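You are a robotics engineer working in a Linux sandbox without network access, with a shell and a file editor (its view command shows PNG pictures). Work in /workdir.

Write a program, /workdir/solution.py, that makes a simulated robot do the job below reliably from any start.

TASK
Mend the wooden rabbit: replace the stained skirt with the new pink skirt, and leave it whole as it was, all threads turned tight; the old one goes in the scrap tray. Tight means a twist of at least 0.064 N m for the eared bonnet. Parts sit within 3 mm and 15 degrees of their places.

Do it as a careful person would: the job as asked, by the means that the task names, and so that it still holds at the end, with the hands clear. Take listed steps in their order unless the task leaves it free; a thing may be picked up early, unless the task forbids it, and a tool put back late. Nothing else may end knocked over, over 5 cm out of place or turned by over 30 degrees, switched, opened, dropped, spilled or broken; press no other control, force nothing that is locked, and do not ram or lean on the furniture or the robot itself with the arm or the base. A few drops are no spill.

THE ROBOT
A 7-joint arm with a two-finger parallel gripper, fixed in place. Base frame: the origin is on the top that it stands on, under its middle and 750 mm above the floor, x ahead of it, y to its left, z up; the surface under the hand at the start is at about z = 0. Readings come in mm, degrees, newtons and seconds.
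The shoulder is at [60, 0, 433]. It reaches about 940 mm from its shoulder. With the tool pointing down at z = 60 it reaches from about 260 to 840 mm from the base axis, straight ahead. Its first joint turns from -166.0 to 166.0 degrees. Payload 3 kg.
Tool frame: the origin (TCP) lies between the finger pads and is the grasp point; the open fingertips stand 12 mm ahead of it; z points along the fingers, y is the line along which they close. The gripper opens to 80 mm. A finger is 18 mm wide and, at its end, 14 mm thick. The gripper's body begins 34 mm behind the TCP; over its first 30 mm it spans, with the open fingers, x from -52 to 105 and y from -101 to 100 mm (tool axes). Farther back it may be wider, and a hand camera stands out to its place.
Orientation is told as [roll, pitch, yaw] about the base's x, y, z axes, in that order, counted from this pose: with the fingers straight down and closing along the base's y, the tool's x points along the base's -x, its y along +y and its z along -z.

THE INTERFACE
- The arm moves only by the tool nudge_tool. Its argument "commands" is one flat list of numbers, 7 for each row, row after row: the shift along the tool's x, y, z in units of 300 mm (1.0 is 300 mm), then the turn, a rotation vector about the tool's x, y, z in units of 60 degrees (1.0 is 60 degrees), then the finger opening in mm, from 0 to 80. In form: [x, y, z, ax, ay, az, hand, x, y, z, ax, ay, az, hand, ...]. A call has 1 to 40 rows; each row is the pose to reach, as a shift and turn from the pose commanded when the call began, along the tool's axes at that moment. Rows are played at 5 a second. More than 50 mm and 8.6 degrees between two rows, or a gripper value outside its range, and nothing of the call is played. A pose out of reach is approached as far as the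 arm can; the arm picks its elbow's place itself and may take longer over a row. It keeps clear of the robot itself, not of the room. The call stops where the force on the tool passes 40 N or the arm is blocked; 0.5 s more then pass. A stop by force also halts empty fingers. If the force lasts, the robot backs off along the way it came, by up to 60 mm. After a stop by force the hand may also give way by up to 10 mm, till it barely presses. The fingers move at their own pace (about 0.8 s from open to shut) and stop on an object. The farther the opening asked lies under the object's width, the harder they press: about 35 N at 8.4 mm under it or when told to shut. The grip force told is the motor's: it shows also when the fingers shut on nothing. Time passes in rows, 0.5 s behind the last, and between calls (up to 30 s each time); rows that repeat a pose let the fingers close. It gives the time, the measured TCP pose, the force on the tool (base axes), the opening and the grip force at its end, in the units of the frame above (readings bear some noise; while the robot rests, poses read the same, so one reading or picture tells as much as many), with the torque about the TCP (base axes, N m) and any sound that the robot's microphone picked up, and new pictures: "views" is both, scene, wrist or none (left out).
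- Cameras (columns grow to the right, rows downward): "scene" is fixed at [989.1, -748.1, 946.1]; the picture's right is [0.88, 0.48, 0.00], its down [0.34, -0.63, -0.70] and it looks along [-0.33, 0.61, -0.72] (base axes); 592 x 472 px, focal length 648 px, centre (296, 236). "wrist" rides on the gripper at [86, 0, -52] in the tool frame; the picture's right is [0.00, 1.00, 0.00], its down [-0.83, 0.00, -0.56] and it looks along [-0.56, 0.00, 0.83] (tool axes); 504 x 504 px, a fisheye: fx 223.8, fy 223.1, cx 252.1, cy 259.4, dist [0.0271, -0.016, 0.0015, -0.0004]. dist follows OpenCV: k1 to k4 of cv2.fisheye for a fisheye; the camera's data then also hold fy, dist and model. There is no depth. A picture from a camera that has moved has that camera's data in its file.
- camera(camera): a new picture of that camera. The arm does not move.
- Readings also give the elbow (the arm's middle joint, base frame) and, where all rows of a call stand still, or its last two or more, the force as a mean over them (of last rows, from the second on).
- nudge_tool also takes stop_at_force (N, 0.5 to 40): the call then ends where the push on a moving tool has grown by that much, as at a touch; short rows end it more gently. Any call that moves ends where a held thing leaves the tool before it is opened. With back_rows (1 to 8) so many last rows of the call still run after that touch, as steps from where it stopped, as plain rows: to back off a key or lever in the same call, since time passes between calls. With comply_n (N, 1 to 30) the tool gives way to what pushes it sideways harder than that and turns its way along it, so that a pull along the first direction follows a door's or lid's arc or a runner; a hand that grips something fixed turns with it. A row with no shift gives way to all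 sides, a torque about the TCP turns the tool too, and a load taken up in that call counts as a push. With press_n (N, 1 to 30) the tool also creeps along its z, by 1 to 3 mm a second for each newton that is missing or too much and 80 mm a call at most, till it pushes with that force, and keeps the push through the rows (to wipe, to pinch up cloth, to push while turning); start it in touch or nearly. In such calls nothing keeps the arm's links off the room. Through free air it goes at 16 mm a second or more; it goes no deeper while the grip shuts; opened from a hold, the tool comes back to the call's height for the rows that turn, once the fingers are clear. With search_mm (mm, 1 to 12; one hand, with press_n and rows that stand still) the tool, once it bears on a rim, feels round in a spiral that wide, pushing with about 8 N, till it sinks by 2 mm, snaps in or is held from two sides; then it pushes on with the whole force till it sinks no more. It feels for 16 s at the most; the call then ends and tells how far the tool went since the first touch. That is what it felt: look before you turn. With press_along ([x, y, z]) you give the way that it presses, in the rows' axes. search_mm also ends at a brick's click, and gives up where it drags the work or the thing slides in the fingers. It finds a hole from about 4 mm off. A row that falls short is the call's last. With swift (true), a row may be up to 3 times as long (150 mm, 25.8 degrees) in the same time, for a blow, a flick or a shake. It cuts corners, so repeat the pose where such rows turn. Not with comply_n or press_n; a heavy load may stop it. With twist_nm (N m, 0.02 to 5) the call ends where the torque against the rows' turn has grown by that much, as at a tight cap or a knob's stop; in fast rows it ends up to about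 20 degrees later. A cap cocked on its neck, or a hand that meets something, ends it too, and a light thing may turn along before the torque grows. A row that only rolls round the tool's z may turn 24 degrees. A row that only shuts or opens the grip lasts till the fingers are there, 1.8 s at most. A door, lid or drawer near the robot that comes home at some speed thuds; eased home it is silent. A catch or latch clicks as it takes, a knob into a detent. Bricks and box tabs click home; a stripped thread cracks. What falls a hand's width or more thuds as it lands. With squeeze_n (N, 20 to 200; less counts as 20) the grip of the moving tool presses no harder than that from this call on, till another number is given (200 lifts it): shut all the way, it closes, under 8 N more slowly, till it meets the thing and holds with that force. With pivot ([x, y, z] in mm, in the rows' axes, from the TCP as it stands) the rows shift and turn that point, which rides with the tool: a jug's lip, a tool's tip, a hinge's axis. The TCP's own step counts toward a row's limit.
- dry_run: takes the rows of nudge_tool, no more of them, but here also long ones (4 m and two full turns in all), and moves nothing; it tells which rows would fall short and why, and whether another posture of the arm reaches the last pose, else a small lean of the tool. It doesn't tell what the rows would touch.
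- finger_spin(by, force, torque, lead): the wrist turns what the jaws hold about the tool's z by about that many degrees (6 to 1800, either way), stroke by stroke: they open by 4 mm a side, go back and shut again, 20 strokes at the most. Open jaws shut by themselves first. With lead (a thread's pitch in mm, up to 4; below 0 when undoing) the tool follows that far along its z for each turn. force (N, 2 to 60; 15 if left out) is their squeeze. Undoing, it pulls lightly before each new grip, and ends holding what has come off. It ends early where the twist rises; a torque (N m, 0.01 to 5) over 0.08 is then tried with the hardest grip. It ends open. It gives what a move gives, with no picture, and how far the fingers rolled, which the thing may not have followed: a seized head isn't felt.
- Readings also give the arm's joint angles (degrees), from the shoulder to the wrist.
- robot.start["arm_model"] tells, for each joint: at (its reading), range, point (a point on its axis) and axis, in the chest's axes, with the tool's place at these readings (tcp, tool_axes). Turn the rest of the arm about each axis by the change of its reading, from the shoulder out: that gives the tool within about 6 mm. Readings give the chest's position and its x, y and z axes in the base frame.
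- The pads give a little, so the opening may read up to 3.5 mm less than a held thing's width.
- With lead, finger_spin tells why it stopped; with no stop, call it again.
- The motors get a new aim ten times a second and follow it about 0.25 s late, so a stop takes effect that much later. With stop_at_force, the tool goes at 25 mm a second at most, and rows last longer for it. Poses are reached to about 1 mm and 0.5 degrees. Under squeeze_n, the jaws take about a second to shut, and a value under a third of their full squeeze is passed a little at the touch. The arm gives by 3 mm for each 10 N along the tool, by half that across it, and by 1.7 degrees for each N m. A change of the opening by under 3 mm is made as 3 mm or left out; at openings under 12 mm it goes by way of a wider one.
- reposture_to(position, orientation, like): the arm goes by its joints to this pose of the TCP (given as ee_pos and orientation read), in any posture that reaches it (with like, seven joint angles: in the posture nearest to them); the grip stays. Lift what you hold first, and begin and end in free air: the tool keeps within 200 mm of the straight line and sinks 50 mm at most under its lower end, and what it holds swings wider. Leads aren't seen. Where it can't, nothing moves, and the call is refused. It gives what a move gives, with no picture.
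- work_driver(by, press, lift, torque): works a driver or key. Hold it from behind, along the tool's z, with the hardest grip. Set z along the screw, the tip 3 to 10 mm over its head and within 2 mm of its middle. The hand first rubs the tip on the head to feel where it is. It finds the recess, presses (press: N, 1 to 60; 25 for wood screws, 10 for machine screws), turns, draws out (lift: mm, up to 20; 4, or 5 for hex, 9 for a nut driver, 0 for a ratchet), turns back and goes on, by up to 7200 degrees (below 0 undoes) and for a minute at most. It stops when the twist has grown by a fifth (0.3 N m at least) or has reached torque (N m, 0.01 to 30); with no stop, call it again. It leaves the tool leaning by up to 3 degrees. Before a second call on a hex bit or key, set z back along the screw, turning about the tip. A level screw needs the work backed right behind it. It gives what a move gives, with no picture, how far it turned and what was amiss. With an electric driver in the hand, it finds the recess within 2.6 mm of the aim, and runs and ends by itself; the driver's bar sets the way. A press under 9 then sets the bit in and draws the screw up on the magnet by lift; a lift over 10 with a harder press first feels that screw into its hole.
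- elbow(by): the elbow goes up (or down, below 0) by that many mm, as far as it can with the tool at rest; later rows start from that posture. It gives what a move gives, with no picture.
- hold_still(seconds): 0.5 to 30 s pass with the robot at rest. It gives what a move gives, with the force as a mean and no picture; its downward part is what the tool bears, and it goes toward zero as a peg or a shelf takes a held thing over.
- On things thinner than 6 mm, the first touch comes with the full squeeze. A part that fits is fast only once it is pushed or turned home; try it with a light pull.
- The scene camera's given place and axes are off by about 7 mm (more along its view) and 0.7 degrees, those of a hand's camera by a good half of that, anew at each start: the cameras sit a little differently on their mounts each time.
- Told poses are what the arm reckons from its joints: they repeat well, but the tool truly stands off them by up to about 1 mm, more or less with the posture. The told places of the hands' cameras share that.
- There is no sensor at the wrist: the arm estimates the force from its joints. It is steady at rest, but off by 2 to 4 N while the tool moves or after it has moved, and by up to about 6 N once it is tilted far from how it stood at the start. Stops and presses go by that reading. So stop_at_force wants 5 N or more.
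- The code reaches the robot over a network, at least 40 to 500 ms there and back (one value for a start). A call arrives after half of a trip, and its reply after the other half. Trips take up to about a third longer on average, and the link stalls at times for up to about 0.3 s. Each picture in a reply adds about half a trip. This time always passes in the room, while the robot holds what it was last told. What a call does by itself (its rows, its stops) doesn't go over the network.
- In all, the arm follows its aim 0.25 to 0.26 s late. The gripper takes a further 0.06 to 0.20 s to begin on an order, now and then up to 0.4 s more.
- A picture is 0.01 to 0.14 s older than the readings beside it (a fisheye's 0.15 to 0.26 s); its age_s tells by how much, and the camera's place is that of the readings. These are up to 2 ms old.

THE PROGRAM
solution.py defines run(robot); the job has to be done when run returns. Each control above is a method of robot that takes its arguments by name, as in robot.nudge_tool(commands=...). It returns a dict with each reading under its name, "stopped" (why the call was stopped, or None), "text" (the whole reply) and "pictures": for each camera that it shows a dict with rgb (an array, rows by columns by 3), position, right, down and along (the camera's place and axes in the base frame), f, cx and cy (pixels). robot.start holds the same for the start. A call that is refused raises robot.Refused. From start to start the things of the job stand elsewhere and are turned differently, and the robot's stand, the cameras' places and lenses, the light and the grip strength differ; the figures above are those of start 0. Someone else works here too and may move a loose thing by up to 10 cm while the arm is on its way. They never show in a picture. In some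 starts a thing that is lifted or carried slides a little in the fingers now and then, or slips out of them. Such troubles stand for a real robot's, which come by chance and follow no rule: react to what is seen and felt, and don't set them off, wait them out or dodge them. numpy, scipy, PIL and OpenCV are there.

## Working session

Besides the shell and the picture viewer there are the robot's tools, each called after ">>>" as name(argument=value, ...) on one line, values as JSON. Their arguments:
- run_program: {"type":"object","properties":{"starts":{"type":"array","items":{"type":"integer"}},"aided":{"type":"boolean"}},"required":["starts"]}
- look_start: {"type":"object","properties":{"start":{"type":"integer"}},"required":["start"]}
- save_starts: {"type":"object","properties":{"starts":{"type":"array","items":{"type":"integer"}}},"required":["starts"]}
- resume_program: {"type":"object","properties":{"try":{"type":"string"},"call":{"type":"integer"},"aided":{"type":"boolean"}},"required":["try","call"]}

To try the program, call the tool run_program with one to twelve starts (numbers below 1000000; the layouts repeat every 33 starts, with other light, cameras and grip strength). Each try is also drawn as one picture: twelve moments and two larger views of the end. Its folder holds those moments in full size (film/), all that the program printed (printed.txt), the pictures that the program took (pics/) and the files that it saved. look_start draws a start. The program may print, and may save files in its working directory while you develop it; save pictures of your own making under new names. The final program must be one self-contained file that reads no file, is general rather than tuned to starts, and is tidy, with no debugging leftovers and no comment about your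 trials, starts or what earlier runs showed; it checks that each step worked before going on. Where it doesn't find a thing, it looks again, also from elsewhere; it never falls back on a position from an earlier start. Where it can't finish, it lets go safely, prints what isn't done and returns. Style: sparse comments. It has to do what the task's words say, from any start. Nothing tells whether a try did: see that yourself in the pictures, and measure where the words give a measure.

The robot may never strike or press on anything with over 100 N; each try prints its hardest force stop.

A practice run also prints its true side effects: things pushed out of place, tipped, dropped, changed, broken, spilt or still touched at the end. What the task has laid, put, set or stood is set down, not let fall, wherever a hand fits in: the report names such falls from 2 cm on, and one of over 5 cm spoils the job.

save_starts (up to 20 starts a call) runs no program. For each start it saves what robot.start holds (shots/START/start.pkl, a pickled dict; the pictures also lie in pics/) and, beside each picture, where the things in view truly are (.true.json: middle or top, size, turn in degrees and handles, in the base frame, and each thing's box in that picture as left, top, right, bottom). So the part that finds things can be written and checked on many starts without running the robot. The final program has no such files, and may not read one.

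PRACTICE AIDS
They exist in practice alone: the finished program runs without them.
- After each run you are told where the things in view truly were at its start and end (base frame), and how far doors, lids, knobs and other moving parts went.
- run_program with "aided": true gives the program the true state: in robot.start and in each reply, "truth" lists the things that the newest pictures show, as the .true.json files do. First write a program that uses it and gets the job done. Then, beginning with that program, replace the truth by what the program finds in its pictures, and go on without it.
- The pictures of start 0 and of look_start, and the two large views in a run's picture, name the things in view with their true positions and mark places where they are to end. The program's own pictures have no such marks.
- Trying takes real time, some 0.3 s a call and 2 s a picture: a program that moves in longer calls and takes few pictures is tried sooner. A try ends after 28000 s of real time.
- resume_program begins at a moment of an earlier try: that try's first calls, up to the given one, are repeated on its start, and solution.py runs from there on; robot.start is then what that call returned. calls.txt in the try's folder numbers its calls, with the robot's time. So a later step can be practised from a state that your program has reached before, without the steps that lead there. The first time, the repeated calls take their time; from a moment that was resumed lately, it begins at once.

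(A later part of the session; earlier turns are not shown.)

```bash
cd /workdir; cat src/50_ways.py src/60_bench.py
```

```text
# ---------------------------------------------------------------- grips and ways

ROD, ABOVE, HOVER, TRAY_FLOOR, BAND_OPENING = 171, 217, 150, 4, 60
ORDER = ("pink skirt", "bodice", "collar", "head", "bonnet")
ANY_SIDE = range(0, 360, 6)


@dataclass
class Handling:
    """How a part is handled on the rod: `dips` gives the TCP's height over its foot for each dip of the fingers."""
    seat: float
    width: float
    opening: float
    sides: list
    dips: dict
    skew_cost: float
    waist: float
    safe_tilt: float


def about(*angles):
    return [side + angle for side in (0, 180) for angle in angles]


PARTS = {
    "stained skirt": Handling(22, 54.7, 76, ANY_SIDE, {20: 21}, 0, waist=21, safe_tilt=38),
    "pink skirt": Handling(22, 54.7, 76, ANY_SIDE, {33: 21}, 0, waist=21, safe_tilt=38),
    "bodice": Handling(72, 49.5, 72, about(-20, -10, 0, 10, 20), {40: 28}, 2, waist=27, safe_tilt=24),
    "collar": Handling(110, 43, 66, ANY_SIDE, {45: 15.5}, 0, waist=5, safe_tilt=40),
    "head": Handling(120, 44, 70, about(-30, -15, 0, 15, 30), dict.fromkeys((45, 60, 75, 90), 21.5), 0.7, waist=21, safe_tilt=14),
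    "bonnet": Handling(161, 6, 50, about(90), {90: 39}, 0, waist=15, safe_tilt=42)}


@dataclass(eq=False)
class Grip:
    """The tool's place and axes in a part's own axes."""
    p: np.ndarray
    R: np.ndarray
    cost: float = 0

    @staticmethod
    def of(part, p, R):
        return Grip((p - part.p) @ part.R, part.R.T @ R)

    def on(self, part):
        return part.p + part.R @ self.p, part.R @ self.R


def rod_grips(name):
    """The grips for a part on the rod. The head is best held from above, with its face toward the camera."""
    part = PARTS[name]
    for side, (dip, height) in product(part.sides, part.dips.items()):
        blind = name == "head" and abs(wrap(side)) > 90
        yield Grip(height * UP, aim(side, dip), part.skew_cost * (wrap(side, 180) / 20) ** 2 + (max(part.dips) - dip) / 15 + 3 * blind)


GRIPS = {name: list(rod_grips(name)) for name in PARTS}


def ahead(R):
    return np.cross(UP, R[:, 1])


def lowest(dip):
    """The TCP's height at which the hand meets the table."""
    return np.interp(dip, (20, 30, 34, 38, 60, 90, 116, 120), (34.4, 23.9, 19.3, 15.5, 15.1, 13, 16, 22))


def landing(part, grip, dips=range(21, 121, 2)):
    """The held part's most nearly upright pose on the table, with its cost, among the hand's dips."""
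    options = []
    for dip in dips:
        pose = part.resting(np.zeros(3), aim(0, dip) @ grip.R.T)
        drop = max(lowest(dip) - grip.on(pose)[0][2], 0)
        lean = pose.tilt / PARTS[part.name].safe_tilt
        options.append((drop + min(3 * lean ** 2, 7 + lean / 2), pose.shift(drop * UP)))
    return min(options, key=lambda option: option[0])


def free_grips(part, cramped):
    """Grips on a part that lies or stands anyhow, to set it down again as nearly upright as can be.

    In a cramped place it is taken with the fingertips, or with the hand rolled."""
    handling, lying = PARTS[part.name], 25 < part.tilt < 155
    headings = bearing(part.R[:, 2]) + np.array(about(-12, 0, 12)) if lying else part.facing + np.array(handling.sides)
    headings = ANY_SIDE if cramped and part.name == "head" else headings
    p = part.p + part.R[:, 2] * (handling.dips[90] if part.name == "bonnet" and not lying else handling.waist)
    extras = [(6, 0), (6, -12), (6, 12)] if cramped else [(-3 * lying, 0)]
    points, grips = SURFACES[part.name] @ part.R.T + part.p, []
    for heading, dip, (back, roll) in product(headings, (33, 45, 55, 65, 78, 90, 100, 110, 117), extras):
        R = aim(heading, dip) @ turn(roll * UP)
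        back = max(back, (lowest(dip) + abs(roll) / 1.5 + points[:, 2].min() + 1 - p[2]) / -R[2, 2],
                   -32 - ((points - p) @ R[:, 2]).min())
        if back < 16:
            grips.append(Grip.of(part, p - back * R[:, 2], R))
            grips[-1].cost = (landing(part, grips[-1], range(21, 121, 4))[0] + (max(back, 0) / 8) ** 2
                              + 5 * abs(R[:, 1] @ part.R[:, 2]))
    return grips


def make_way(choice, cost, poses):
    return Way(choice, cost, *(np.array(column) for column in zip(*poses)))


def table_way(grip, part, cost=0, slide=0):
    """Straight down to a part's place; with `slide`, down behind it and then level."""
    p, R = grip.on(part)
    back = p - slide * ahead(R)
    poses = [(at(back, HOVER), R), (back + (4 if slide else 55) * UP, R), (p, R)]
    return make_way((grip, part, slide), cost + bool(slide), poses)


def rod_way(name, grip, stand, facing, window=0, cost=0):
    """From a lookout behind the rod, over it, and down to the part's seat.

    For the bonnet the hand goes on to roll a quarter turn to either side of the angle `window`."""
    seat = PARTS[name].seat
    p, R = grip.on(Thing(name, at(stand.p, seat), facing))
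    top = at(p, max(ABOVE, p[2] - seat + ROD + 7))
    poses = [(top - (70 if R[2, 2] > -0.9 else 60) * ahead(R), R), (top, R)]
    if name == "bonnet":
        poses += [(p, turn(angle * UP) @ R) for angle in (0, window, window - 90, window, window + 90)]
    elif name == "pink skirt":
        # Steeply held, the camera would meet the rod: the hand swivels flat about the pads on the way down.
        flat = turn(R[:, 1] * (np.degrees(np.arcsin(-R[2, 2])) - 20))
        pads = at(p, seat + 12.5)
        low = pads + flat @ (p - pads)
        poses += [(at(p, 135), R), (at(low, 95), flat @ R), (low, flat @ R)]
    else:
        poses += [((top + p) / 2, R), (p, R)]
    return make_way((grip, facing, window), cost + grip.cost, poses)


# ---------------------------------------------------------------- where things are, and where they can go

def cheapest(ways):
    return sorted(ways, key=lambda way: way.cost)


class Bench:
    """The rabbit as it stands (`stack`), the things on the table (`loose`) and the part in the hand."""

    def __init__(self, arm, room):
        self.arm, self.room, self.planner = arm, room, Planner(arm, room)
        self.stack, self.loose, self.held, self.grip = [], [], None, None

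    @property
    def stand(self):
        return self.stack[0]

    @property
    def things(self):
        return self.stack + self.loose

    def named(self, name):
        return next(thing for thing in [*self.things, self.held] if thing and thing.name == name)

    def besides(self, part):
        return [thing for thing in self.things if thing.name != part.name]

    def floor(self, p):
        """The point under p on the table, in the tray or on the stand's base."""
        return at(p, TRAY_FLOOR * (self.named("tray").footprint(p) < 0) + 9 * (self.stand.footprint(p) < 0))

    def rod_ways(self, part, grips=None, spins=(0,)):
        """Ways to the part's seat. A round part may be spun from the way it should face."""
        facing = part.facing if part in self.stack else self.stand.facing
        windows = range(-90, 91, 30) if part.name == "bonnet" else (0,)
        ways = [rod_way(part.name, grip, self.stand, facing + spin, window, 6 * (spin and part.name == "collar"))
                for grip in grips or GRIPS[part.name] for spin in spins for window in windows]
        for way in ways:  # a part that slips should not land by the table's edge
            behind = self.stand.p - np.outer((70, 150), ahead(way.R[0]))
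            way.cost += 2 * np.exp(-self.room.brink[self.room.cells(behind)] / 50).sum()
        others = [thing for thing in self.loose if thing.name != part.name]
        return self.planner.rank(ways, others, PARTS[part.name].opening, self.stack)

    def table_ways(self, part, costs, others, opening=None):
        """Ways to a part on the table, for the grips that have a cost."""
        ways = [table_way(grip, part, cost, slide) for grip, cost in costs.items() for slide in (0, 45)]
        return self.planner.rank(ways, others, opening or PARTS[part.name].opening, limit=50 + len(ways) // 30)

    def free_ways(self, part, others):
        ways = []
        for cramped in (False, True):
            if not ways or ways[0].cost > 10:
                ways = cheapest(ways + self.table_ways(part, {grip: grip.cost for grip in free_grips(part, cramped)}, others, 76))
        return ways

    def onward_ways(self, part):
        """For each grip, its ways to the rod."""
        onward = {}
        for way in self.rod_ways(part):
            onward.setdefault(way.choice[0], []).append(way)
        return onward

    def fit_ways(self, part, others, onward):
        """Ways to an upright part with a grip that also takes it onto the rod."""
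        if part.tilt > 1 or not onward:
            return []
        if part.name == "pink skirt":
            return self.table_ways(part, dict.fromkeys(GRIPS[part.name], 0), others)
        costs = {grip: ways[0].cost for grip, ways in onward.items()}
        ways = self.table_ways(part, {**dict.fromkeys(GRIPS[part.name] * (part.name == "collar"), 12), **costs}, others)
        for way in ways:
            way.cost += min((np.abs(rod.q[0] - way.q[0])[:6].max() for rod in onward.get(way.choice[0], ())), default=0) / 120
        return cheapest(ways)

    def drag_ways(self, part, others):
        """Ways to slide an upright skirt, by its band, to a more open place."""
        if "skirt" not in part.name or part.tilt > 1:
            return []
        bands = {Grip(48 * UP - 6 * R[:, 2], R): 0 for dip in (40, 52, 65, 90, 116) for R in (aim(side, dip) for side in ANY_SIDE)}
        reaches, ways = {way.choice[0]: way for way in self.table_ways(part, bands, others, BAND_OPENING)[::-1]}, []
        for heading in range(0, 360, 15):
            track = part.p + np.outer((0, 20, 40, 60), ray(heading))
            gaps, space = (self.room.gaps(track + z * UP, part.radius, others) for z in (5, 70))
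            inland = self.room.inland[self.room.cells(track[-1])]
            if gaps.min() > min(gaps[0] - 1, 6) and space[-1] > space[0] + 15 and inland > part.radius:
                for (grip, reach), spin in product(reaches.items(), (-30, 0, 30)):
                    goal = Thing(part.name, track[-1], part.facing + spin)
                    away = table_way(grip, goal)
                    ways.append(Way((grip, goal, reach.choice[2]), -space[-1] / 10,
                                    np.vstack([reach.p, away.p[::-1]]), np.vstack([reach.R, away.R])))
        return self.planner.rank(ways, others, BAND_OPENING)

    def tray_ways(self, part, grip):
        """Ways to set the part into the tray; the hand may have to be steeper than it holds the part."""
        tray, ways = self.named("tray"), []
        for dip in (45, 55, 70, 90):
            cost, pose = landing(part, grip, [dip])
            for heading in ANY_SIDE if pose.tilt < PARTS[part.name].safe_tilt else ():
                ways.append(table_way(grip, pose.copy().shift(at(tray.p, TRAY_FLOOR), turn(heading * UP)), cost / 2))
        return self.planner.rank(ways, self.besides(part), 64)

    def parking_ways(self, part, grip, reserved=(), booked=()):
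        """Ways to bare places where the part is out of the reserved ways and off the booked places, as far as can be."""
        others, pose = self.besides(part), landing(part, grip)[1]
        space = self.room.inland[::3, ::3] - part.radius
        places = self.room.grid[::3, ::3][space > 12]
        beside = np.min([thing.footprint(places) for thing in [*others, *booked]], 0) - part.radius
        spheres = np.vstack([self.planner.sweep(way) for way in reserved] + [[(0, 0, 999, 0)]])
        level = np.maximum(np.linalg.norm(places[:, None, :2] - spheres[:, :2], axis=-1) - part.radius, 0)
        gap = (np.hypot(level, np.maximum(spheres[:, 2] - part.height, 0)) - spheres[:, 3]).min(1)
        costs = (tightness(gap) + tightness(beside) / 2 + 3 * np.exp(-space[space > 12] / 35)
                 + np.linalg.norm(places - self.stand.p, axis=1) / 200)
        picks = np.argsort(costs + 1e6 * ((gap < 4) | (beside < 8)))[:min(200, ((gap >= 4) & (beside >= 8)).sum())]
        ways = [table_way(grip, pose.copy().shift(places[i], turn(heading * UP)), costs[i])
                for i in picks for heading in range(i % 2 * 15, 360, 30)]
        ways = self.planner.rank(ways, others, PARTS[part.name].opening, load=part.radius, limit=80)
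        return ways if ways or not reserved else self.parking_ways(part, grip, reserved[:-1], booked[:-1])

    def laying_ways(self, part, grip):
        """Ways to lay the part on its side so that the next grip can stand it up."""
        ways, tried = [], []
        for way in self.parking_ways(part, grip):
            pose = way.choice[1]
            lying = part.resting(at(pose.middle, 0), aim(bearing(pose.R[:, 2]), 0))
            if len(tried) < 30 and len(ways) < 9 and all(
                    np.linalg.norm(lying.p - old.p) > 40 or lying.R[:, 2] @ old.R[:, 2] < 0.8 for old in tried):
                tried.append(lying)
                ways += [replace(way, cost=way.cost + then.cost) for then in self.free_ways(lying, self.besides(part))[:1]]
        return cheapest(ways)

    def regrip_ways(self, part, grip):
        """Ways to set the part down where it can be taken with a better grip."""
        pose, ways = landing(part, grip)[1], []
        if pose.tilt > PARTS[part.name].safe_tilt:
            return self.laying_ways(part, grip)
        kept = self.reserve(part)
        for better, rods in list(self.onward_ways(part).items())[:1 if part.name in ROUND else 6]:
            goals = {(*then.choice[1].p, then.choice[1].facing): then for then in self.parking_ways(part, better, *kept)[::-1]}
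            for then, spin in product(goals.values(), range(0, 360, 30) if part.name in ROUND else (0,)):
                spin += then.choice[1].facing - stood_up(pose).facing
                ways.append(table_way(grip, pose.copy().shift(at(then.choice[1].p, 0), turn(spin * UP)), then.cost + rods[0].cost))
        return self.planner.rank(ways, self.besides(part), 76, load=part.radius, limit=80)

    def pink_ways(self):
        """Ways to take the pink skirt from where it stands, once the rod is bare."""
        pink = self.named("pink skirt")
        others = [self.stand, *(thing for thing in self.loose if thing is not pink)]
        return self.table_ways(pink, dict.fromkeys(GRIPS[pink.name], 0), others) if pink in self.loose else []

    def reserve(self, current):
        """The ways that later steps need, and places booked for the parts that come off after the current one."""
        pink, stained = self.named("pink skirt"), self.named("stained skirt")
        rods = {part: self.rod_ways(part)[:1] for part in dict.fromkeys([*self.stack[1:], current, pink])}
        ways, booked = [way for best in rods.values() for way in best], []
        if stained in self.stack:
            ways += self.tray_ways(stained, GRIPS[stained.name][0])[:1] + self.pink_ways()[:1]
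            for part in self.stack[2:] * (current is not pink):
                for rod in rods[part]:
                    for way in self.parking_ways(part, rod.choice[0], ways, booked)[:1]:
                        ways.append(way)
                        booked.append(way.choice[1])
        return ways, booked


def stood_up(pose, level=0):
    """The part as it stands once it has rocked onto its foot."""
    axis = pose.R[:, 2]
    upright = Thing(pose.name, at(pose.p, level))
    upright.R = turn(unit(np.cross(axis, UP)) * pose.tilt) @ pose.R
    return upright
```

```bash
cd /workdir; cat src/70_look.py
```

```text
# ---------------------------------------------------------------- keeping track of things

# Places for the hand camera to look from: how far beside the thing, and how high.
HIGH, LOW, BESIDE = ((120, 620), (300, 600)), ((110, 428), (240, 413)), ((180, 300),)
NEAR, CLOSE = ((130, 225), (170, 205)), ((135, 150), (165, 170))
GAZES = ((0, 90), (0, 105), (180, 55), (180, 40), (90, 60), (270, 60))
# How freely a fit may shift (mm) and turn (degrees) a thing.
UPRIGHT, NUDGED, TUMBLED = np.array([8, 8, 0, 0, 0, 10]), np.array([8, 8, 0, 0, 0, 3]), np.array([5, 5, 2, 10, 10, 10])
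IN_HAND, ON_ROD = np.array([3, 0.5, 3, 0.7, 4, 5]), np.array([0.5, 0.5, 2, 0, 0, 10])


class Scout(Bench):
    def __init__(self, robot):
        self.robot, arm = robot, Arm(robot)
        super().__init__(arm, Room(np.zeros(3), np.array(robot.start["pictures"]["scene"]["position"])))
        self.first = View(robot.start["pictures"]["wrist"], arm.cast), arm.tcp, arm.tool
        self.lost, self.way, self.failed = [], None, []

    def go(self, ways):
        """Takes the hand to the beginning of the best of the ways that it can get to."""
        def cost(way):
            return way.cost + sum(6 * np.exp(-np.abs(way.q - q).max() / 20) for q in self.failed if q.shape == way.q.shape)

        for self.way in sorted(ways, key=cost)[:15]:
            goal, load = self.way.q[0], 45 * bool(self.held)
            routes = (self.planner.route(goal, self.things, load, inland) for inland in (35, 0, -999)[0 if load else 2:])
            route = next(filter(None, routes), None)
            try:
                for q in route or ():
                    self.arm.reposture(q)
            except self.robot.Refused:
                continue
            if route:
                return self.way
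        raise Trouble("the arm finds no clear way")

    def tour(self, centre, tiers, spread=330):
        """One view from each of the tiers, so that they show as much as can be of the place round the centre."""
        arm, (first, p, R) = self.arm, self.first
        ways = []
        for tier in set(tiers):
            for side, (reach, height), (spin, dip) in product(range(0, 360, 30), tier, GAZES):
                tool, lens = aim(side + spin, dip), at(centre, height) + reach * ray(side)
                ways.append(make_way((lens, tier), 0, [(lens - tool @ CAMERA, tool)]))
        ways = [way for way in ways if way.p[0, 2] > 90]
        ways = self.planner.rank(ways, self.things, load=45 * bool(self.held), limit=300, least=18)
        probes = (square(420, 60).reshape(-1, 1, 3) + np.outer((40, 150, 260), UP)).reshape(-1, 3) * spread / 330
        need = np.exp(-(np.linalg.norm(probes[:, :2] + 0.3 * spread * unit(centre[:2]), axis=1) / spread) ** 2)
        probes += centre
        sights = [first.sample(first.open, (probes[None] - way.p[0]) @ way.R[0] @ R.T + p)[1][0]
                  * unit(way.choice[0] - probes)[:, 2] ** 2 for way in ways]
        taken, views = [], []

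        def cost(way, sight, tier):
            novelty = min((np.linalg.norm(way.choice[0] - old.choice[0]) / min(200, 1.5 * spread)
                           + np.linalg.norm(rotvec(way.R[0] @ old.R[0].T)) / 90 for old in taken), default=0)
            travel = np.abs(way.q[0] - arm.q).max() / 150 + np.linalg.norm(way.q[0] - arm.q) / 400
            strain = 6 * np.exp(-arm.kin.margin(way.q[0]) / 7)
            line = np.linspace(centre + 25 * UP, way.choice[0], 30)[3:]
            hidden = (self.room.heights[self.room.cells(line)] > line[:, 2]).any() and spread < 200
            return 9 * (way.choice[1] != tier) + 5 * hidden + travel + strain - novelty - 6 * sight @ need / need.sum()

        for tier in tiers:
            for way, sight in zip(ways, sights):
                way.cost = cost(way, sight, tier)
            taken.append(self.go(ways))
            need *= 1 - 0.6 * next(sight for way, sight in zip(ways, sights) if way is taken[-1])
            views.append(self.look())
        return views

    def scene(self):
        picture = self.robot.camera(camera="scene")["pictures"]["scene"]
        return View(picture, colour_cast(picture))

    def survey(self):
        """Finds the rabbit, the pink skirt and the tray, corrects the hand camera's mount and maps the rest."""
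        rabbit = [Thing("stand", np.zeros(3))] + [Thing(name, PARTS[name].seat * UP) for name in ("stained skirt", *ORDER[1:])]
        pink, tray = Thing("pink skirt", np.zeros(3)), Thing("tray", np.zeros(3))
        views, mount = [self.first[0]], self.arm.mount
        for attempt in range(3):
            search([self.scene()], rabbit, np.zeros(3), 950)
            self.room = self.planner.room = Room(rabbit[0].p, self.room.lens)
            views += self.tour(rabbit[0].p, (HIGH,) * 4 + (LOW,) * 3)
            reach = 450 + 200 * attempt
            if search(views, rabbit, rabbit[0].p, reach - 300) > 0.24 and search(views, [pink], rabbit[0].p, reach, rabbit) > 0.24:
                fit(views, [rabbit, [pink]], UPRIGHT, mount=mount, windows=(8, 5, 4, 3))
                if search(views, [tray], rabbit[0].p, reach, [*rabbit, pink]) > 0.4:
                    if fit(views, [rabbit, [pink], [tray]], UPRIGHT, mount=mount, windows=(4, 3, 2)).min() > 0.5:
                        self.stack, self.loose = rabbit, [pink, tray]
                        self.room.chart(views, [rabbit[0], pink, tray])
                        views += self.tour(at(rabbit[0].p, 70), (BESIDE,) * 3, 90)
                        fit(views, [rabbit, [pink], [tray]], UPRIGHT, mount=mount, windows=(5, 3, 2, 2))
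                        return
            views, mount[:] = [], 0
        raise Trouble("the rabbit, the pink skirt and the tray were not all found")

    def track(self):
        if self.held:
            self.held.R = self.arm.tool @ self.grip.R.T
            self.held.p = self.arm.tcp - self.held.R @ self.grip.p

    def look(self):
        view = self.arm.look()
        self.track()
        return view

    def hiders(self, group):
        names = [thing.name for thing in group]
        return [thing for thing in [*self.things, self.held] if thing and thing.name not in names]

    def match(self, views, group, play, windows=(8, 5, 3, 2), frame=np.eye(3)):
        """Fits copies of the group to the views. Gives them with a score from 0 to 2, by outline and by colour."""
        trial, others = [thing.copy() for thing in group], self.hiders(group)
        outline = fit(views, [trial], play, others, windows=windows, frame=frame)[0]
        colour = resemblance(views, trial, others)[0]
        return (outline + colour) * (outline > 0.5 and colour > 0.15), trial

    @staticmethod
    def adopt(group, trial):
        for thing, new in zip(group, trial):
            thing.p, thing.R = new.p, new.R

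    def shows(self, view, group):
        sketch = Sketch(view, group, self.hiders(group), size=50)
        return (sketch.mine & sketch.open).sum() > 0.25 * Sketch(view, group, size=50).mine.sum()

    def lose(self, thing):
        self.lost = [other for other in self.lost if other is not thing] + [thing]

    def locate(self, group, views=None, slack=10):
        """Measures the group's place unless it is hidden; it counts as lost if it isn't about where it was."""
        views = [view for view in views or [self.look()] if self.shows(view, group)]
        if not views:
            return
        score, trial = self.match(views, group, NUDGED, (10, 6, 3, 2))
        if not score or np.linalg.norm(trial[0].p - group[0].p) > slack:
            self.lose(group[0])
            raise Trouble(f"the {group[0].name} is not where it was")
        self.adopt(group, trial)

    def find_fixture(self, thing):
        """Looks for the rabbit or the tray round where it was."""
        group = self.stack if thing is self.stand else [thing]
        views = self.tour(thing.p, (LOW,) * 3, 220)
        trial = [member.copy() for member in group]
        search(views, trial, thing.p, 200, self.hiders(group))
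        score, trial = self.match(views, trial, UPRIGHT)
        if not score:
            raise Trouble(f"the {thing.name} is not in sight")
        self.adopt(group, trial)

    def seated(self, views, part):
        """The score and pose of the part on its seat, facing the way that is most like the views."""
        if part is self.stand:
            trials = [Thing(part.name, part.p, part.facing + spin) for spin in (-12, 0, 12)]
        else:
            seat = at(self.stand.p, PARTS[part.name].seat)
            trials = likest(views, part, [seat], attitudes(part, [0], 30), self.hiders([part]), 0, 1)
            rivals = [trial for trial in trials if abs(wrap(trial.facing - trials[0].facing)) > 90]
            trials = trials[:2] + rivals[:1] + [Thing(part.name, seat, part.facing)] * (part in self.stack)
        score, (pose,) = max((self.match(views, [trial], ON_ROD, (5, 3, 2)) for trial in trials), key=lambda m: m[0])
        return score, self.right_way_round(views, pose)

    def right_way_round(self, views, part):
        """A bonnet's front is told by the pink insides of its ears alone."""
        def pinkness(pose):
            return sum(weight ** 2 * (view.sample(view.tone[..., 0] + view.tone[..., 1], points[None])[0].mean() - 0.2)
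                       for view in views for colour, weight, points in Sketch(view, [pose], self.hiders([part])).patches()
                       if colour == PINK)

        return max(part, part.copy().shift(0, turn(180 * part.R[:, 2]), part.p), key=pinkness) if part.name == "bonnet" else part

    def dropped(self, views, part, centre, reach):
        """Scores and rough poses for the part on the table, however it lies; the likeliest first."""
        taken = [thing for thing in self.loose if thing.name != "tray"]
        axes = [*attitudes(part, [0, 180], 120), *attitudes(part, [np.median(LYING[part.name])], 60)]
        trials = []
        for colour in part.colours:
            places = [self.floor(p) for p in sightings(views, part, colour, centre, reach, 16)
                      if self.room.inland[self.room.cells(p)] > -20 and all(thing.footprint(p) > 5 for thing in taken)]
            trials += [likest(views, part, [place], axes, self.hiders([part]), 30, 5)[0] for place in places[:5]]
        return sorted(((self.likeness(views, trial), trial) for trial in trials), key=lambda m: -m[0])

    def likeness(self, views, part):
        return resemblance(views, [part], self.hiders([part]), rim=False)[0]

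    def head_matches(self, views, place, others):
        """Scores and poses for the head, which is placed as a ball first and then turned by its marks."""
        ball = likest(views, Thing("ball", place), [place], [np.eye(3)], others, 12, 2)[0]
        fit(views, [[ball]], TUMBLED * (1, 1, 1, 0, 0, 0), others)
        for marks, R in head_attitudes(views, ball.middle):
            head = Thing("head", ball.middle - 20 * UP).shift(0, R, ball.middle)
            score, pose = self.match(views, [head], TUMBLED / 2, (4, 3, 2))
            yield score and max(score + 0.3 * marks, 0.1), pose

    def lying(self, views, part):
        """The score and pose of a part whose place on the table is roughly known."""
        place, others, matches = self.floor(part.middle), self.hiders([part]), []
        if part.name == "head":
            matches += self.head_matches(views, place, others)
        else:
            for group, count in (([0], 3), ([180] * (part.name not in ("bonnet", "collar")), 2), (LYING[part.name], 6)):
                trials = likest(views, part, [place], attitudes(part, group, 30), others, 18, 3)
                matches += [self.match(views, [trial], TUMBLED) for trial in trials[:count]]
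        score, (pose,) = max(matches, key=lambda m: m[0])
        if pose.tilt < 10 or pose.tilt > 170 and part.name == "collar":
            _, (pose,) = self.match(views, [Thing(part.name, self.floor(pose.middle), pose.facing)], UPRIGHT, (4, 3, 2))
        return score, self.right_way_round(views, pose)

    def find_part(self, part):
        """Looks for a part that has dropped or been moved. Tells whether it is on the rod."""
        if part in self.loose:
            self.loose.remove(part)
        centre, views = at(part.middle, 0), []
        next_up = len(self.stack) <= len(ORDER) and PARTS[part.name].seat == PARTS[ORDER[len(self.stack) - 1]].seat
        for tiers, reach in (((LOW,) * 3, 220), ((HIGH,) * 3 + (LOW,) * 2, 480)):
            views += self.tour(centre, tiers, min(reach, 330))
            self.locate(self.stack, views)
            on_rod, seated = self.seated(views, part) if next_up else (0, part)
            guesses = [guess for guess in self.dropped(views, part, centre, reach) if guess[0] > 0.1][:2]
            if on_rod and all(self.likeness(views, seated) > 0.8 * like for like, _ in guesses):
                self.adopt([part], [seated])
                self.stack.append(part)
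                return True
            for _, rough in guesses:
                self.loose.append(rough)
                try:
                    score, pose = self.lying(self.tour(at(rough.middle, 0), (NEAR,) + (CLOSE,) * 3, 60), rough)
                finally:
                    self.loose.remove(rough)
                if score:
                    self.adopt([part], [pose])
                    self.loose.append(part)
                    return False
        raise Trouble(f"the {part.name} is not in sight")

    def check_grip(self, view):
        """Measures how the held part sits in the fingers, where it may slide and swivel. Tells whether it was seen."""
        tcp, tool = self.arm.tcp, self.arm.tool
        play = IN_HAND * (0.05 if self.held.name == "head" else 1, 1, 1, 1, 1, 1)  # a ball's outline tells little of its distance

        def trial(slide, swivel):
            part = self.held.copy().shift(-slide * UP, turn(swivel * tool[:, 1]), tcp)
            score, pose = self.match([view], [part], play, (12, 8, 4, 3), np.stack([ahead(tool), tool[:, 1], UP], 1))
            return score - 0.1 * bool(slide or swivel), pose

        score, pose = trial(0, 0)
        if score < 1.3:
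            score, pose = max((trial(*slip) for slip in product((0, 8, 17, 27, 38), range(-40, 41, 10))), key=lambda m: m[0])
        if score > 0:
            self.adopt([self.held], pose)
            self.grip = Grip.of(self.held, tcp, tool)
        return score > 0
```

```bash
cd /workdir; cat src/80_job.py
```

```text
# ---------------------------------------------------------------- the job

PITCH, THREAD, PRESS, STEPS = 1.0, 1080, 1.3, 200
RISE = PITCH * THREAD / 360
FEELERS = [np.zeros(3), *(2 * ray(np.arange(0, 360, 60))), *(4 * ray(np.arange(15, 360, 36)))]


class Job(Scout):
    """`wrong` is the lowest part that has to come off the rod, `turns` how many degrees the bonnet is screwed on.

    A pink skirt that is hemmed in is shifted first, while the table still has room."""

    def __init__(self, robot):
        super().__init__(robot)
        self.wrong, self.turns, self.shifts_left = None, THREAD, 4
        self.upset = self.fit_grip = self.scrapped = self.tight = self.unchecked = False

    def work(self):
        troubles = []
        for _ in range(STEPS):
            try:
                if not self.step():
                    return
            except Trouble as trouble:
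                print(f"Setback: {trouble}.")
                troubles.append(str(trouble))
                if self.way and not self.lost and not isinstance(trouble, Slip):
                    self.failed.append(self.way.q)
                if self.stack and isinstance(trouble, Bump):
                    self.lose(self.stand)
                self.upset, self.way = True, None
                if troubles[-6:].count(troubles[-1]) == 6:
                    break
        raise Trouble("too much went wrong")

    def step(self):
        """Does what comes next; tells whether there was anything to do."""
        if self.upset:
            self.recover()
        elif not self.stack:
            self.survey()
            self.wrong = self.stack[1]
        elif self.lost:
            self.find(self.lost[-1])
        elif self.held and self.fit_grip and self.held.name == "stained skirt":
            self.scrap()
        elif self.held and self.fit_grip and self.held.name == self.next_part():
            self.put_on()
        elif self.held:
            self.park()
        elif self.unchecked:
            self.inspect()
        elif self.shifts_left and self.named("stained skirt") in self.stack and not self.pink_ways():
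            self.shifts_left -= 1
            self.fetch(self.named("pink skirt"))
        elif self.wrong in self.stack:
            self.take_off(self.stack[-1])
        elif self.next_part():
            self.fetch(self.named(self.next_part()))
        elif not self.tight:
            self.tighten()
        else:
            return False
        return True

    def next_part(self):
        if self.wrong in self.stack or len(self.stack) > len(ORDER):
            return None
        return ORDER[len(self.stack) - 1] if self.scrapped else "stained skirt"

    def recover(self):
        """Sees whether the part is still in the hand, and takes the hand up into free air."""
        arm = self.arm
        arm.wait(1)
        self.track()
        if self.held and arm.width < arm.least:
            self.lose(self.held)
            self.held = None
        if not self.held:
            arm.least = -1
            arm.fingers(max(arm.opening, 66))
        self.upset = False
        clear = max([ABOVE] + [thing.p[2] + thing.height + 20 for thing in self.stack if thing.footprint(arm.p) < 50])
        if arm.p[2] < clear - 3:
            with suppress(OutOfReach):
                arm.reach(at(arm.p, clear), force=9)

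    def find(self, thing):
        if thing.name in ("stand", "tray"):
            self.find_fixture(thing)
        elif self.find_part(thing) and self.wrong not in self.stack and (thing.name == "stained skirt" or self.askew(thing)):
            self.wrong = thing
        self.lost.remove(thing)

    def askew(self, part):
        return part.name not in ROUND and abs(wrap(part.facing - self.stand.facing)) > 10

    def pinch(self, name, width):
        self.arm.fingers(0)
        if abs(self.arm.width - width) > 4 if width else self.arm.width < 4:
            raise Trouble(f"the fingers missed the {name}")

    def grasp(self, part, fit_grip=True):
        """Shuts the fingers on the part, which they centre."""
        arm = self.arm
        try:
            self.pinch(part.name, fit_grip and PARTS[part.name].width)
        except Trouble:
            self.lost += [part] * (part in self.loose)
            raise
        across = arm.tool[:, 1]
        part.shift(at(across, 0) * (across @ (arm.tcp - part.middle)))
        (self.stack if part in self.stack else self.loose).remove(part)
        self.held, self.grip, self.fit_grip = part, Grip.of(part, arm.tcp, arm.tool), fit_grip
        arm.least = 0.5 * arm.width
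        self.wrong = None if part is self.wrong else self.wrong

    def put(self, onto, pose):
        """Counts the held part as standing at the pose."""
        self.adopt([self.held], [pose])
        onto.append(self.held)
        self.held, self.arm.least = None, -1

    def descend(self, grip, part, slide=0, thing=None):
        """Goes down to just over the grip on the part, which lies as the thing does that is measured on the way."""
        arm, thing = self.arm, thing or part
        for stage in (0, 1):
            before = thing.copy()
            self.locate([thing])
            if part is not thing:
                part.shift(thing.p - before.p)
            way = table_way(grip, part, slide=slide)
            arm.move(at(way.p[stage], arm.p[2]), way.R[0])
            arm.reach(way.p[1] if stage == 0 else way.p[2] + 3 * UP if part is thing else way.p[2] + 12 * UP)
        return way

    def lift_away(self, slide=0):
        arm = self.arm
        if slide:
            arm.reach(arm.p + 4 * UP - slide * ahead(arm.R))
        arm.reach(at(arm.p, 80))
        arm.move(at(arm.p, HOVER))

    def fetch(self, part):
        arm, others = self.arm, self.besides(part)
        ways = [] if part.name == "stained skirt" else self.fit_ways(part, others, self.onward_ways(part))
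        fit_grip = bool(ways) and ways[0].cost < 22 or part.name == "stained skirt" and part.tilt < 1
        if not (fit_grip and ways):
            ways = self.free_ways(part, others)
        if not ways:
            return self.drag(part)
        grip, _, slide = self.go(ways).choice
        arm.fingers(PARTS[part.name].opening if fit_grip else 76)
        way = self.descend(grip, part, slide)
        if arm.feel(way.p[2], step=1.5, force=5):
            arm.move(arm.p + 0.7 * UP)
        self.grasp(part, fit_grip)
        self.lift_away(slide)

    def drag(self, part):
        arm = self.arm
        grip, goal, slide = self.go(self.drag_ways(part, self.besides(part))).choice
        arm.fingers(BAND_OPENING)
        arm.reach(self.descend(grip, part, slide).p[2])
        self.lose(part)
        arm.fingers(0, squeeze=20)
        arm.reach(*grip.on(goal), force=12)
        self.adopt([part], [goal])
        arm.fingers(BAND_OPENING)
        self.lift_away()

    def park(self):
        arm, part = self.arm, self.held
        self.check_grip(self.look())
        ways = self.parking_ways(part, self.grip, *self.reserve(part)) if self.fit_grip else self.regrip_ways(part, self.grip)
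        planned = self.go(ways or self.parking_ways(part, self.grip))
        seen = self.check_grip(self.look())
        pose = landing(part, self.grip, np.degrees(np.arctan2(-arm.R[2, 2], arm.R[2, 0])) + np.arange(-6, 7))[1]
        pose.shift(at(planned.choice[1].middle, 0), turn(bearing(ahead(arm.R)) * UP))
        p, R = self.grip.on(pose)
        arm.move(at(p, HOVER), R)
        arm.lower(p, 8 if seen else 45)
        self.put(self.loose, stood_up(pose) if pose.tilt < 70 else pose)
        self.lost += [part] * (pose.tilt > PARTS[part.name].safe_tilt / 2)
        arm.fingers(PARTS[part.name].opening if self.fit_grip else 76)
        self.lift_away()
        if not self.lost:
            self.locate([part])

    def scrap(self):
        arm, part, tray = self.arm, self.held, self.named("tray")
        self.check_grip(self.look())
        ways = self.tray_ways(part, self.grip)
        self.fit_grip = bool(ways)
        pose = self.go(ways).choice[1].copy()
        self.descend(self.grip, pose, thing=tray)
        arm.lower(self.grip.on(pose)[0], 8)
        self.put(self.loose, stood_up(pose, TRAY_FLOOR))
        arm.fingers(63)
        self.lift_away()
        self.locate([part], slack=18)
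        self.scrapped = True

    def over_rod(self, part, grips=None, spins=(0,)):
        """Takes the hand over the rod, measuring the rabbit on the way. Gives the way down and its choices."""
        arm = self.arm
        grip, facing, window = self.go(self.rod_ways(part, grips, spins)).choice
        facing -= self.stand.facing
        if not self.held:
            arm.fingers(PARTS[part.name].opening)
        for stage in (0, 1):
            view = self.look()
            if self.held:
                self.fit_grip = self.check_grip(view) and self.held.tilt < 25
                if not self.fit_grip:
                    raise Trouble(f"the {part.name} has slid in the fingers")
                grip = self.grip
            self.locate(self.stack, [view])
            way = rod_way(part.name, grip, self.stand, facing + self.stand.facing, window)
            arm.move(way.p[stage], way.R[0])
            if stage == 0:
                arm.reach(way.p[1])
        return way

    def screw(self, way, angle):
        """Turns the gripped bonnet in strokes. Pressing on it keeps the stand from turning along."""
        arm, bonnet, sense, roll = self.arm, self.stack[-1], np.sign(angle), -way.choice[2]
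        while angle:
            if 90 - sense * roll < min(abs(angle), 30):
                arm.fingers(PARTS["bonnet"].opening)
                arm.roll(-180 * sense, rate=20)
                roll -= 180 * sense
                self.pinch("bonnet", PARTS["bonnet"].width)
            stroke = sense * min(abs(angle), 100 - sense * roll)
            arm.roll(stroke, PRESS, PITCH, 8 if abs(angle) > 60 else 3)
            bonnet.shift(PITCH * stroke / 360 * UP, turn(stroke * UP), bonnet.p)
            angle, roll, self.turns = angle - stroke, roll + stroke, max(self.turns - stroke, 0)

    def grip_bonnet(self):
        way = self.over_rod(self.stack[-1])
        self.arm.reach(way.p[2] + PITCH * (THREAD - self.turns) / 360 * UP)
        self.arm.settle()
        self.pinch("bonnet", PARTS["bonnet"].width)
        self.tight, self.unchecked = False, True
        return way

    def leave_rod(self, way):
        arm = self.arm
        arm.reach(at(arm.p, ABOVE))
        arm.move(arm.p, way.R[0])
        arm.move(way.p[0])

    def take_off(self, part):
        arm = self.arm
        if part.name != "bonnet":
            way = self.over_rod(part)
            arm.reach(way.p[-1])
            self.grasp(part)
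            return self.leave_rod(way)
        way = self.grip_bonnet()
        self.screw(way, self.turns + 40 if self.turns else 180)
        low, wrong = arm.p, self.wrong
        self.grasp(part)
        arm.move(at(low, ABOVE), step=2)
        lifted, view = [thing.copy().shift((ABOVE - low[2] - 1) * UP) for thing in self.stack], self.look()
        if self.match([view], lifted, NUDGED / 8)[0] > self.match([view], self.stack, NUDGED / 8)[0]:
            arm.move(low - PRESS * UP, step=1)
            self.put(self.stack, Thing(part.name, at(self.stand.p, PARTS[part.name].seat + RISE), part.facing))
            self.wrong = wrong
            raise Trouble("the bonnet is still on its thread")
        self.leave_rod(way)

    def thread(self, p):
        """Feels the held part's hole onto the rod; at p the part would stand on the rod's tip."""
        arm = self.arm
        arm.settle()
        touches = [p[2] - 1.5]
        for offset in FEELERS:
            arm.move(p + offset + 4 * UP)
            for rubbed in (False, True):
                if rubbed:
                    arm.wiggle(at(p + offset, arm.tcp[2] - 2))
                arm.feel(p + offset - 12 * UP, step=1.5, force=5)
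                if arm.tcp[2] < np.median(touches) - 3.5:
                    return offset
                touches.append(arm.tcp[2])
            arm.move(at(arm.p, p[2] + 4))
        self.fit_grip = False
        raise Trouble(f"the {self.held.name} would not go onto the rod")

    def put_on(self):
        arm, part = self.arm, self.held
        self.check_grip(self.look())
        spins = ANY_SIDE if part.name in ROUND else (0,)
        if not self.rod_ways(part, [self.grip], spins):
            self.fit_grip = False
            return
        way = self.over_rod(part, [self.grip], spins)
        facing = way.choice[1]
        offset = self.thread(self.grip.on(Thing(part.name, at(self.stand.p, ROD), facing))[0])
        pose = Thing(part.name, at(self.stand.p, PARTS[part.name].seat), facing)
        if part.name == "bonnet":
            arm.lower(way.p[2] + offset + RISE * UP)
            self.put(self.stack, pose.shift(RISE * UP))
            self.turns, self.unchecked = 0, True
            self.screw(way, 40 - THREAD)
        else:
            for p, R in zip(way.p[2:-1], way.R[2:-1]):
                arm.reach(p + offset, R, force=9, squeeze_n=20 if part.name == "pink skirt" else 200)
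            arm.lower(way.p[-1] + offset)
            self.put(self.stack, pose)
            self.unchecked = part.name == "head"
        arm.fingers(PARTS[part.name].opening)
        self.leave_rod(way)

    def tighten(self):
        """Turns the bonnet home. It is tight once it drags the whole rabbit round against the table's friction."""
        bonnet, facing, owed = self.stack[-1], self.stand.facing, THREAD - self.turns
        owed += wrap(bonnet.facing - facing - owed, 180)
        owed += 180 * (owed < -16)
        self.turns = THREAD - owed
        way = self.grip_bonnet()
        self.screw(way, 40 - owed if owed > 60 else -max(owed, 0) - 11)
        self.arm.fingers(PARTS["bonnet"].opening)
        self.leave_rod(way)
        self.inspect()
        self.tight = owed <= 60 and wrap(facing - self.stand.facing) > 5.5
        if not self.tight:
            raise Trouble("the bonnet is not tight yet")
        if self.askew(bonnet) and self.wrong not in self.stack:
            self.wrong = bonnet

    def inspect(self):
        """Measures the rabbit from all sides; a part that sits askew or too high has to be put on again."""
        views = self.tour(at(self.stand.p, 90), (BESIDE,) * 3 + (LOW,), 90)
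        self.locate(self.stack, views)
        for part in [part for part in self.stack if part.name not in ROUND]:
            if part.name == "head" and part is not self.stack[-1]:
                part.R = self.stand.R  # the bonnet's brim hides its face
                continue
            score, pose = self.seated(views, part)
            if score:
                part.R = pose.R
                if part.name in ("bodice", "head") and self.wrong not in self.stack:
                    self.wrong = part if self.askew(part) or abs(pose.p[2] - PARTS[part.name].seat) > 2.5 else None
        self.unchecked = False

    def give_up(self):
        """Sets down what the hand holds, if it can, and tells what is left undone."""
        try:
            self.recover()
            if self.held:
                self.fit_grip = False
                self.park()
        except Trouble as trouble:
            print(f"The hand could not be cleared: {trouble}.")
        on = [part.name for part in self.stack[1:]]
        undone = [f"the {name} is not on the rabbit" for name in ORDER if name not in on]
        undone += ["the stained skirt is not in the tray"] * (not self.scrapped) + ["the bonnet is not tight"] * (not self.tight)
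        print("Not done: " + ("; ".join(undone) or "the rabbit has not been checked") + ".")


def run(robot):
    job = Job(robot)
    try:
        job.work()
    except Trouble as trouble:
        print(f"Giving up: {trouble}.")
        job.give_up()
```

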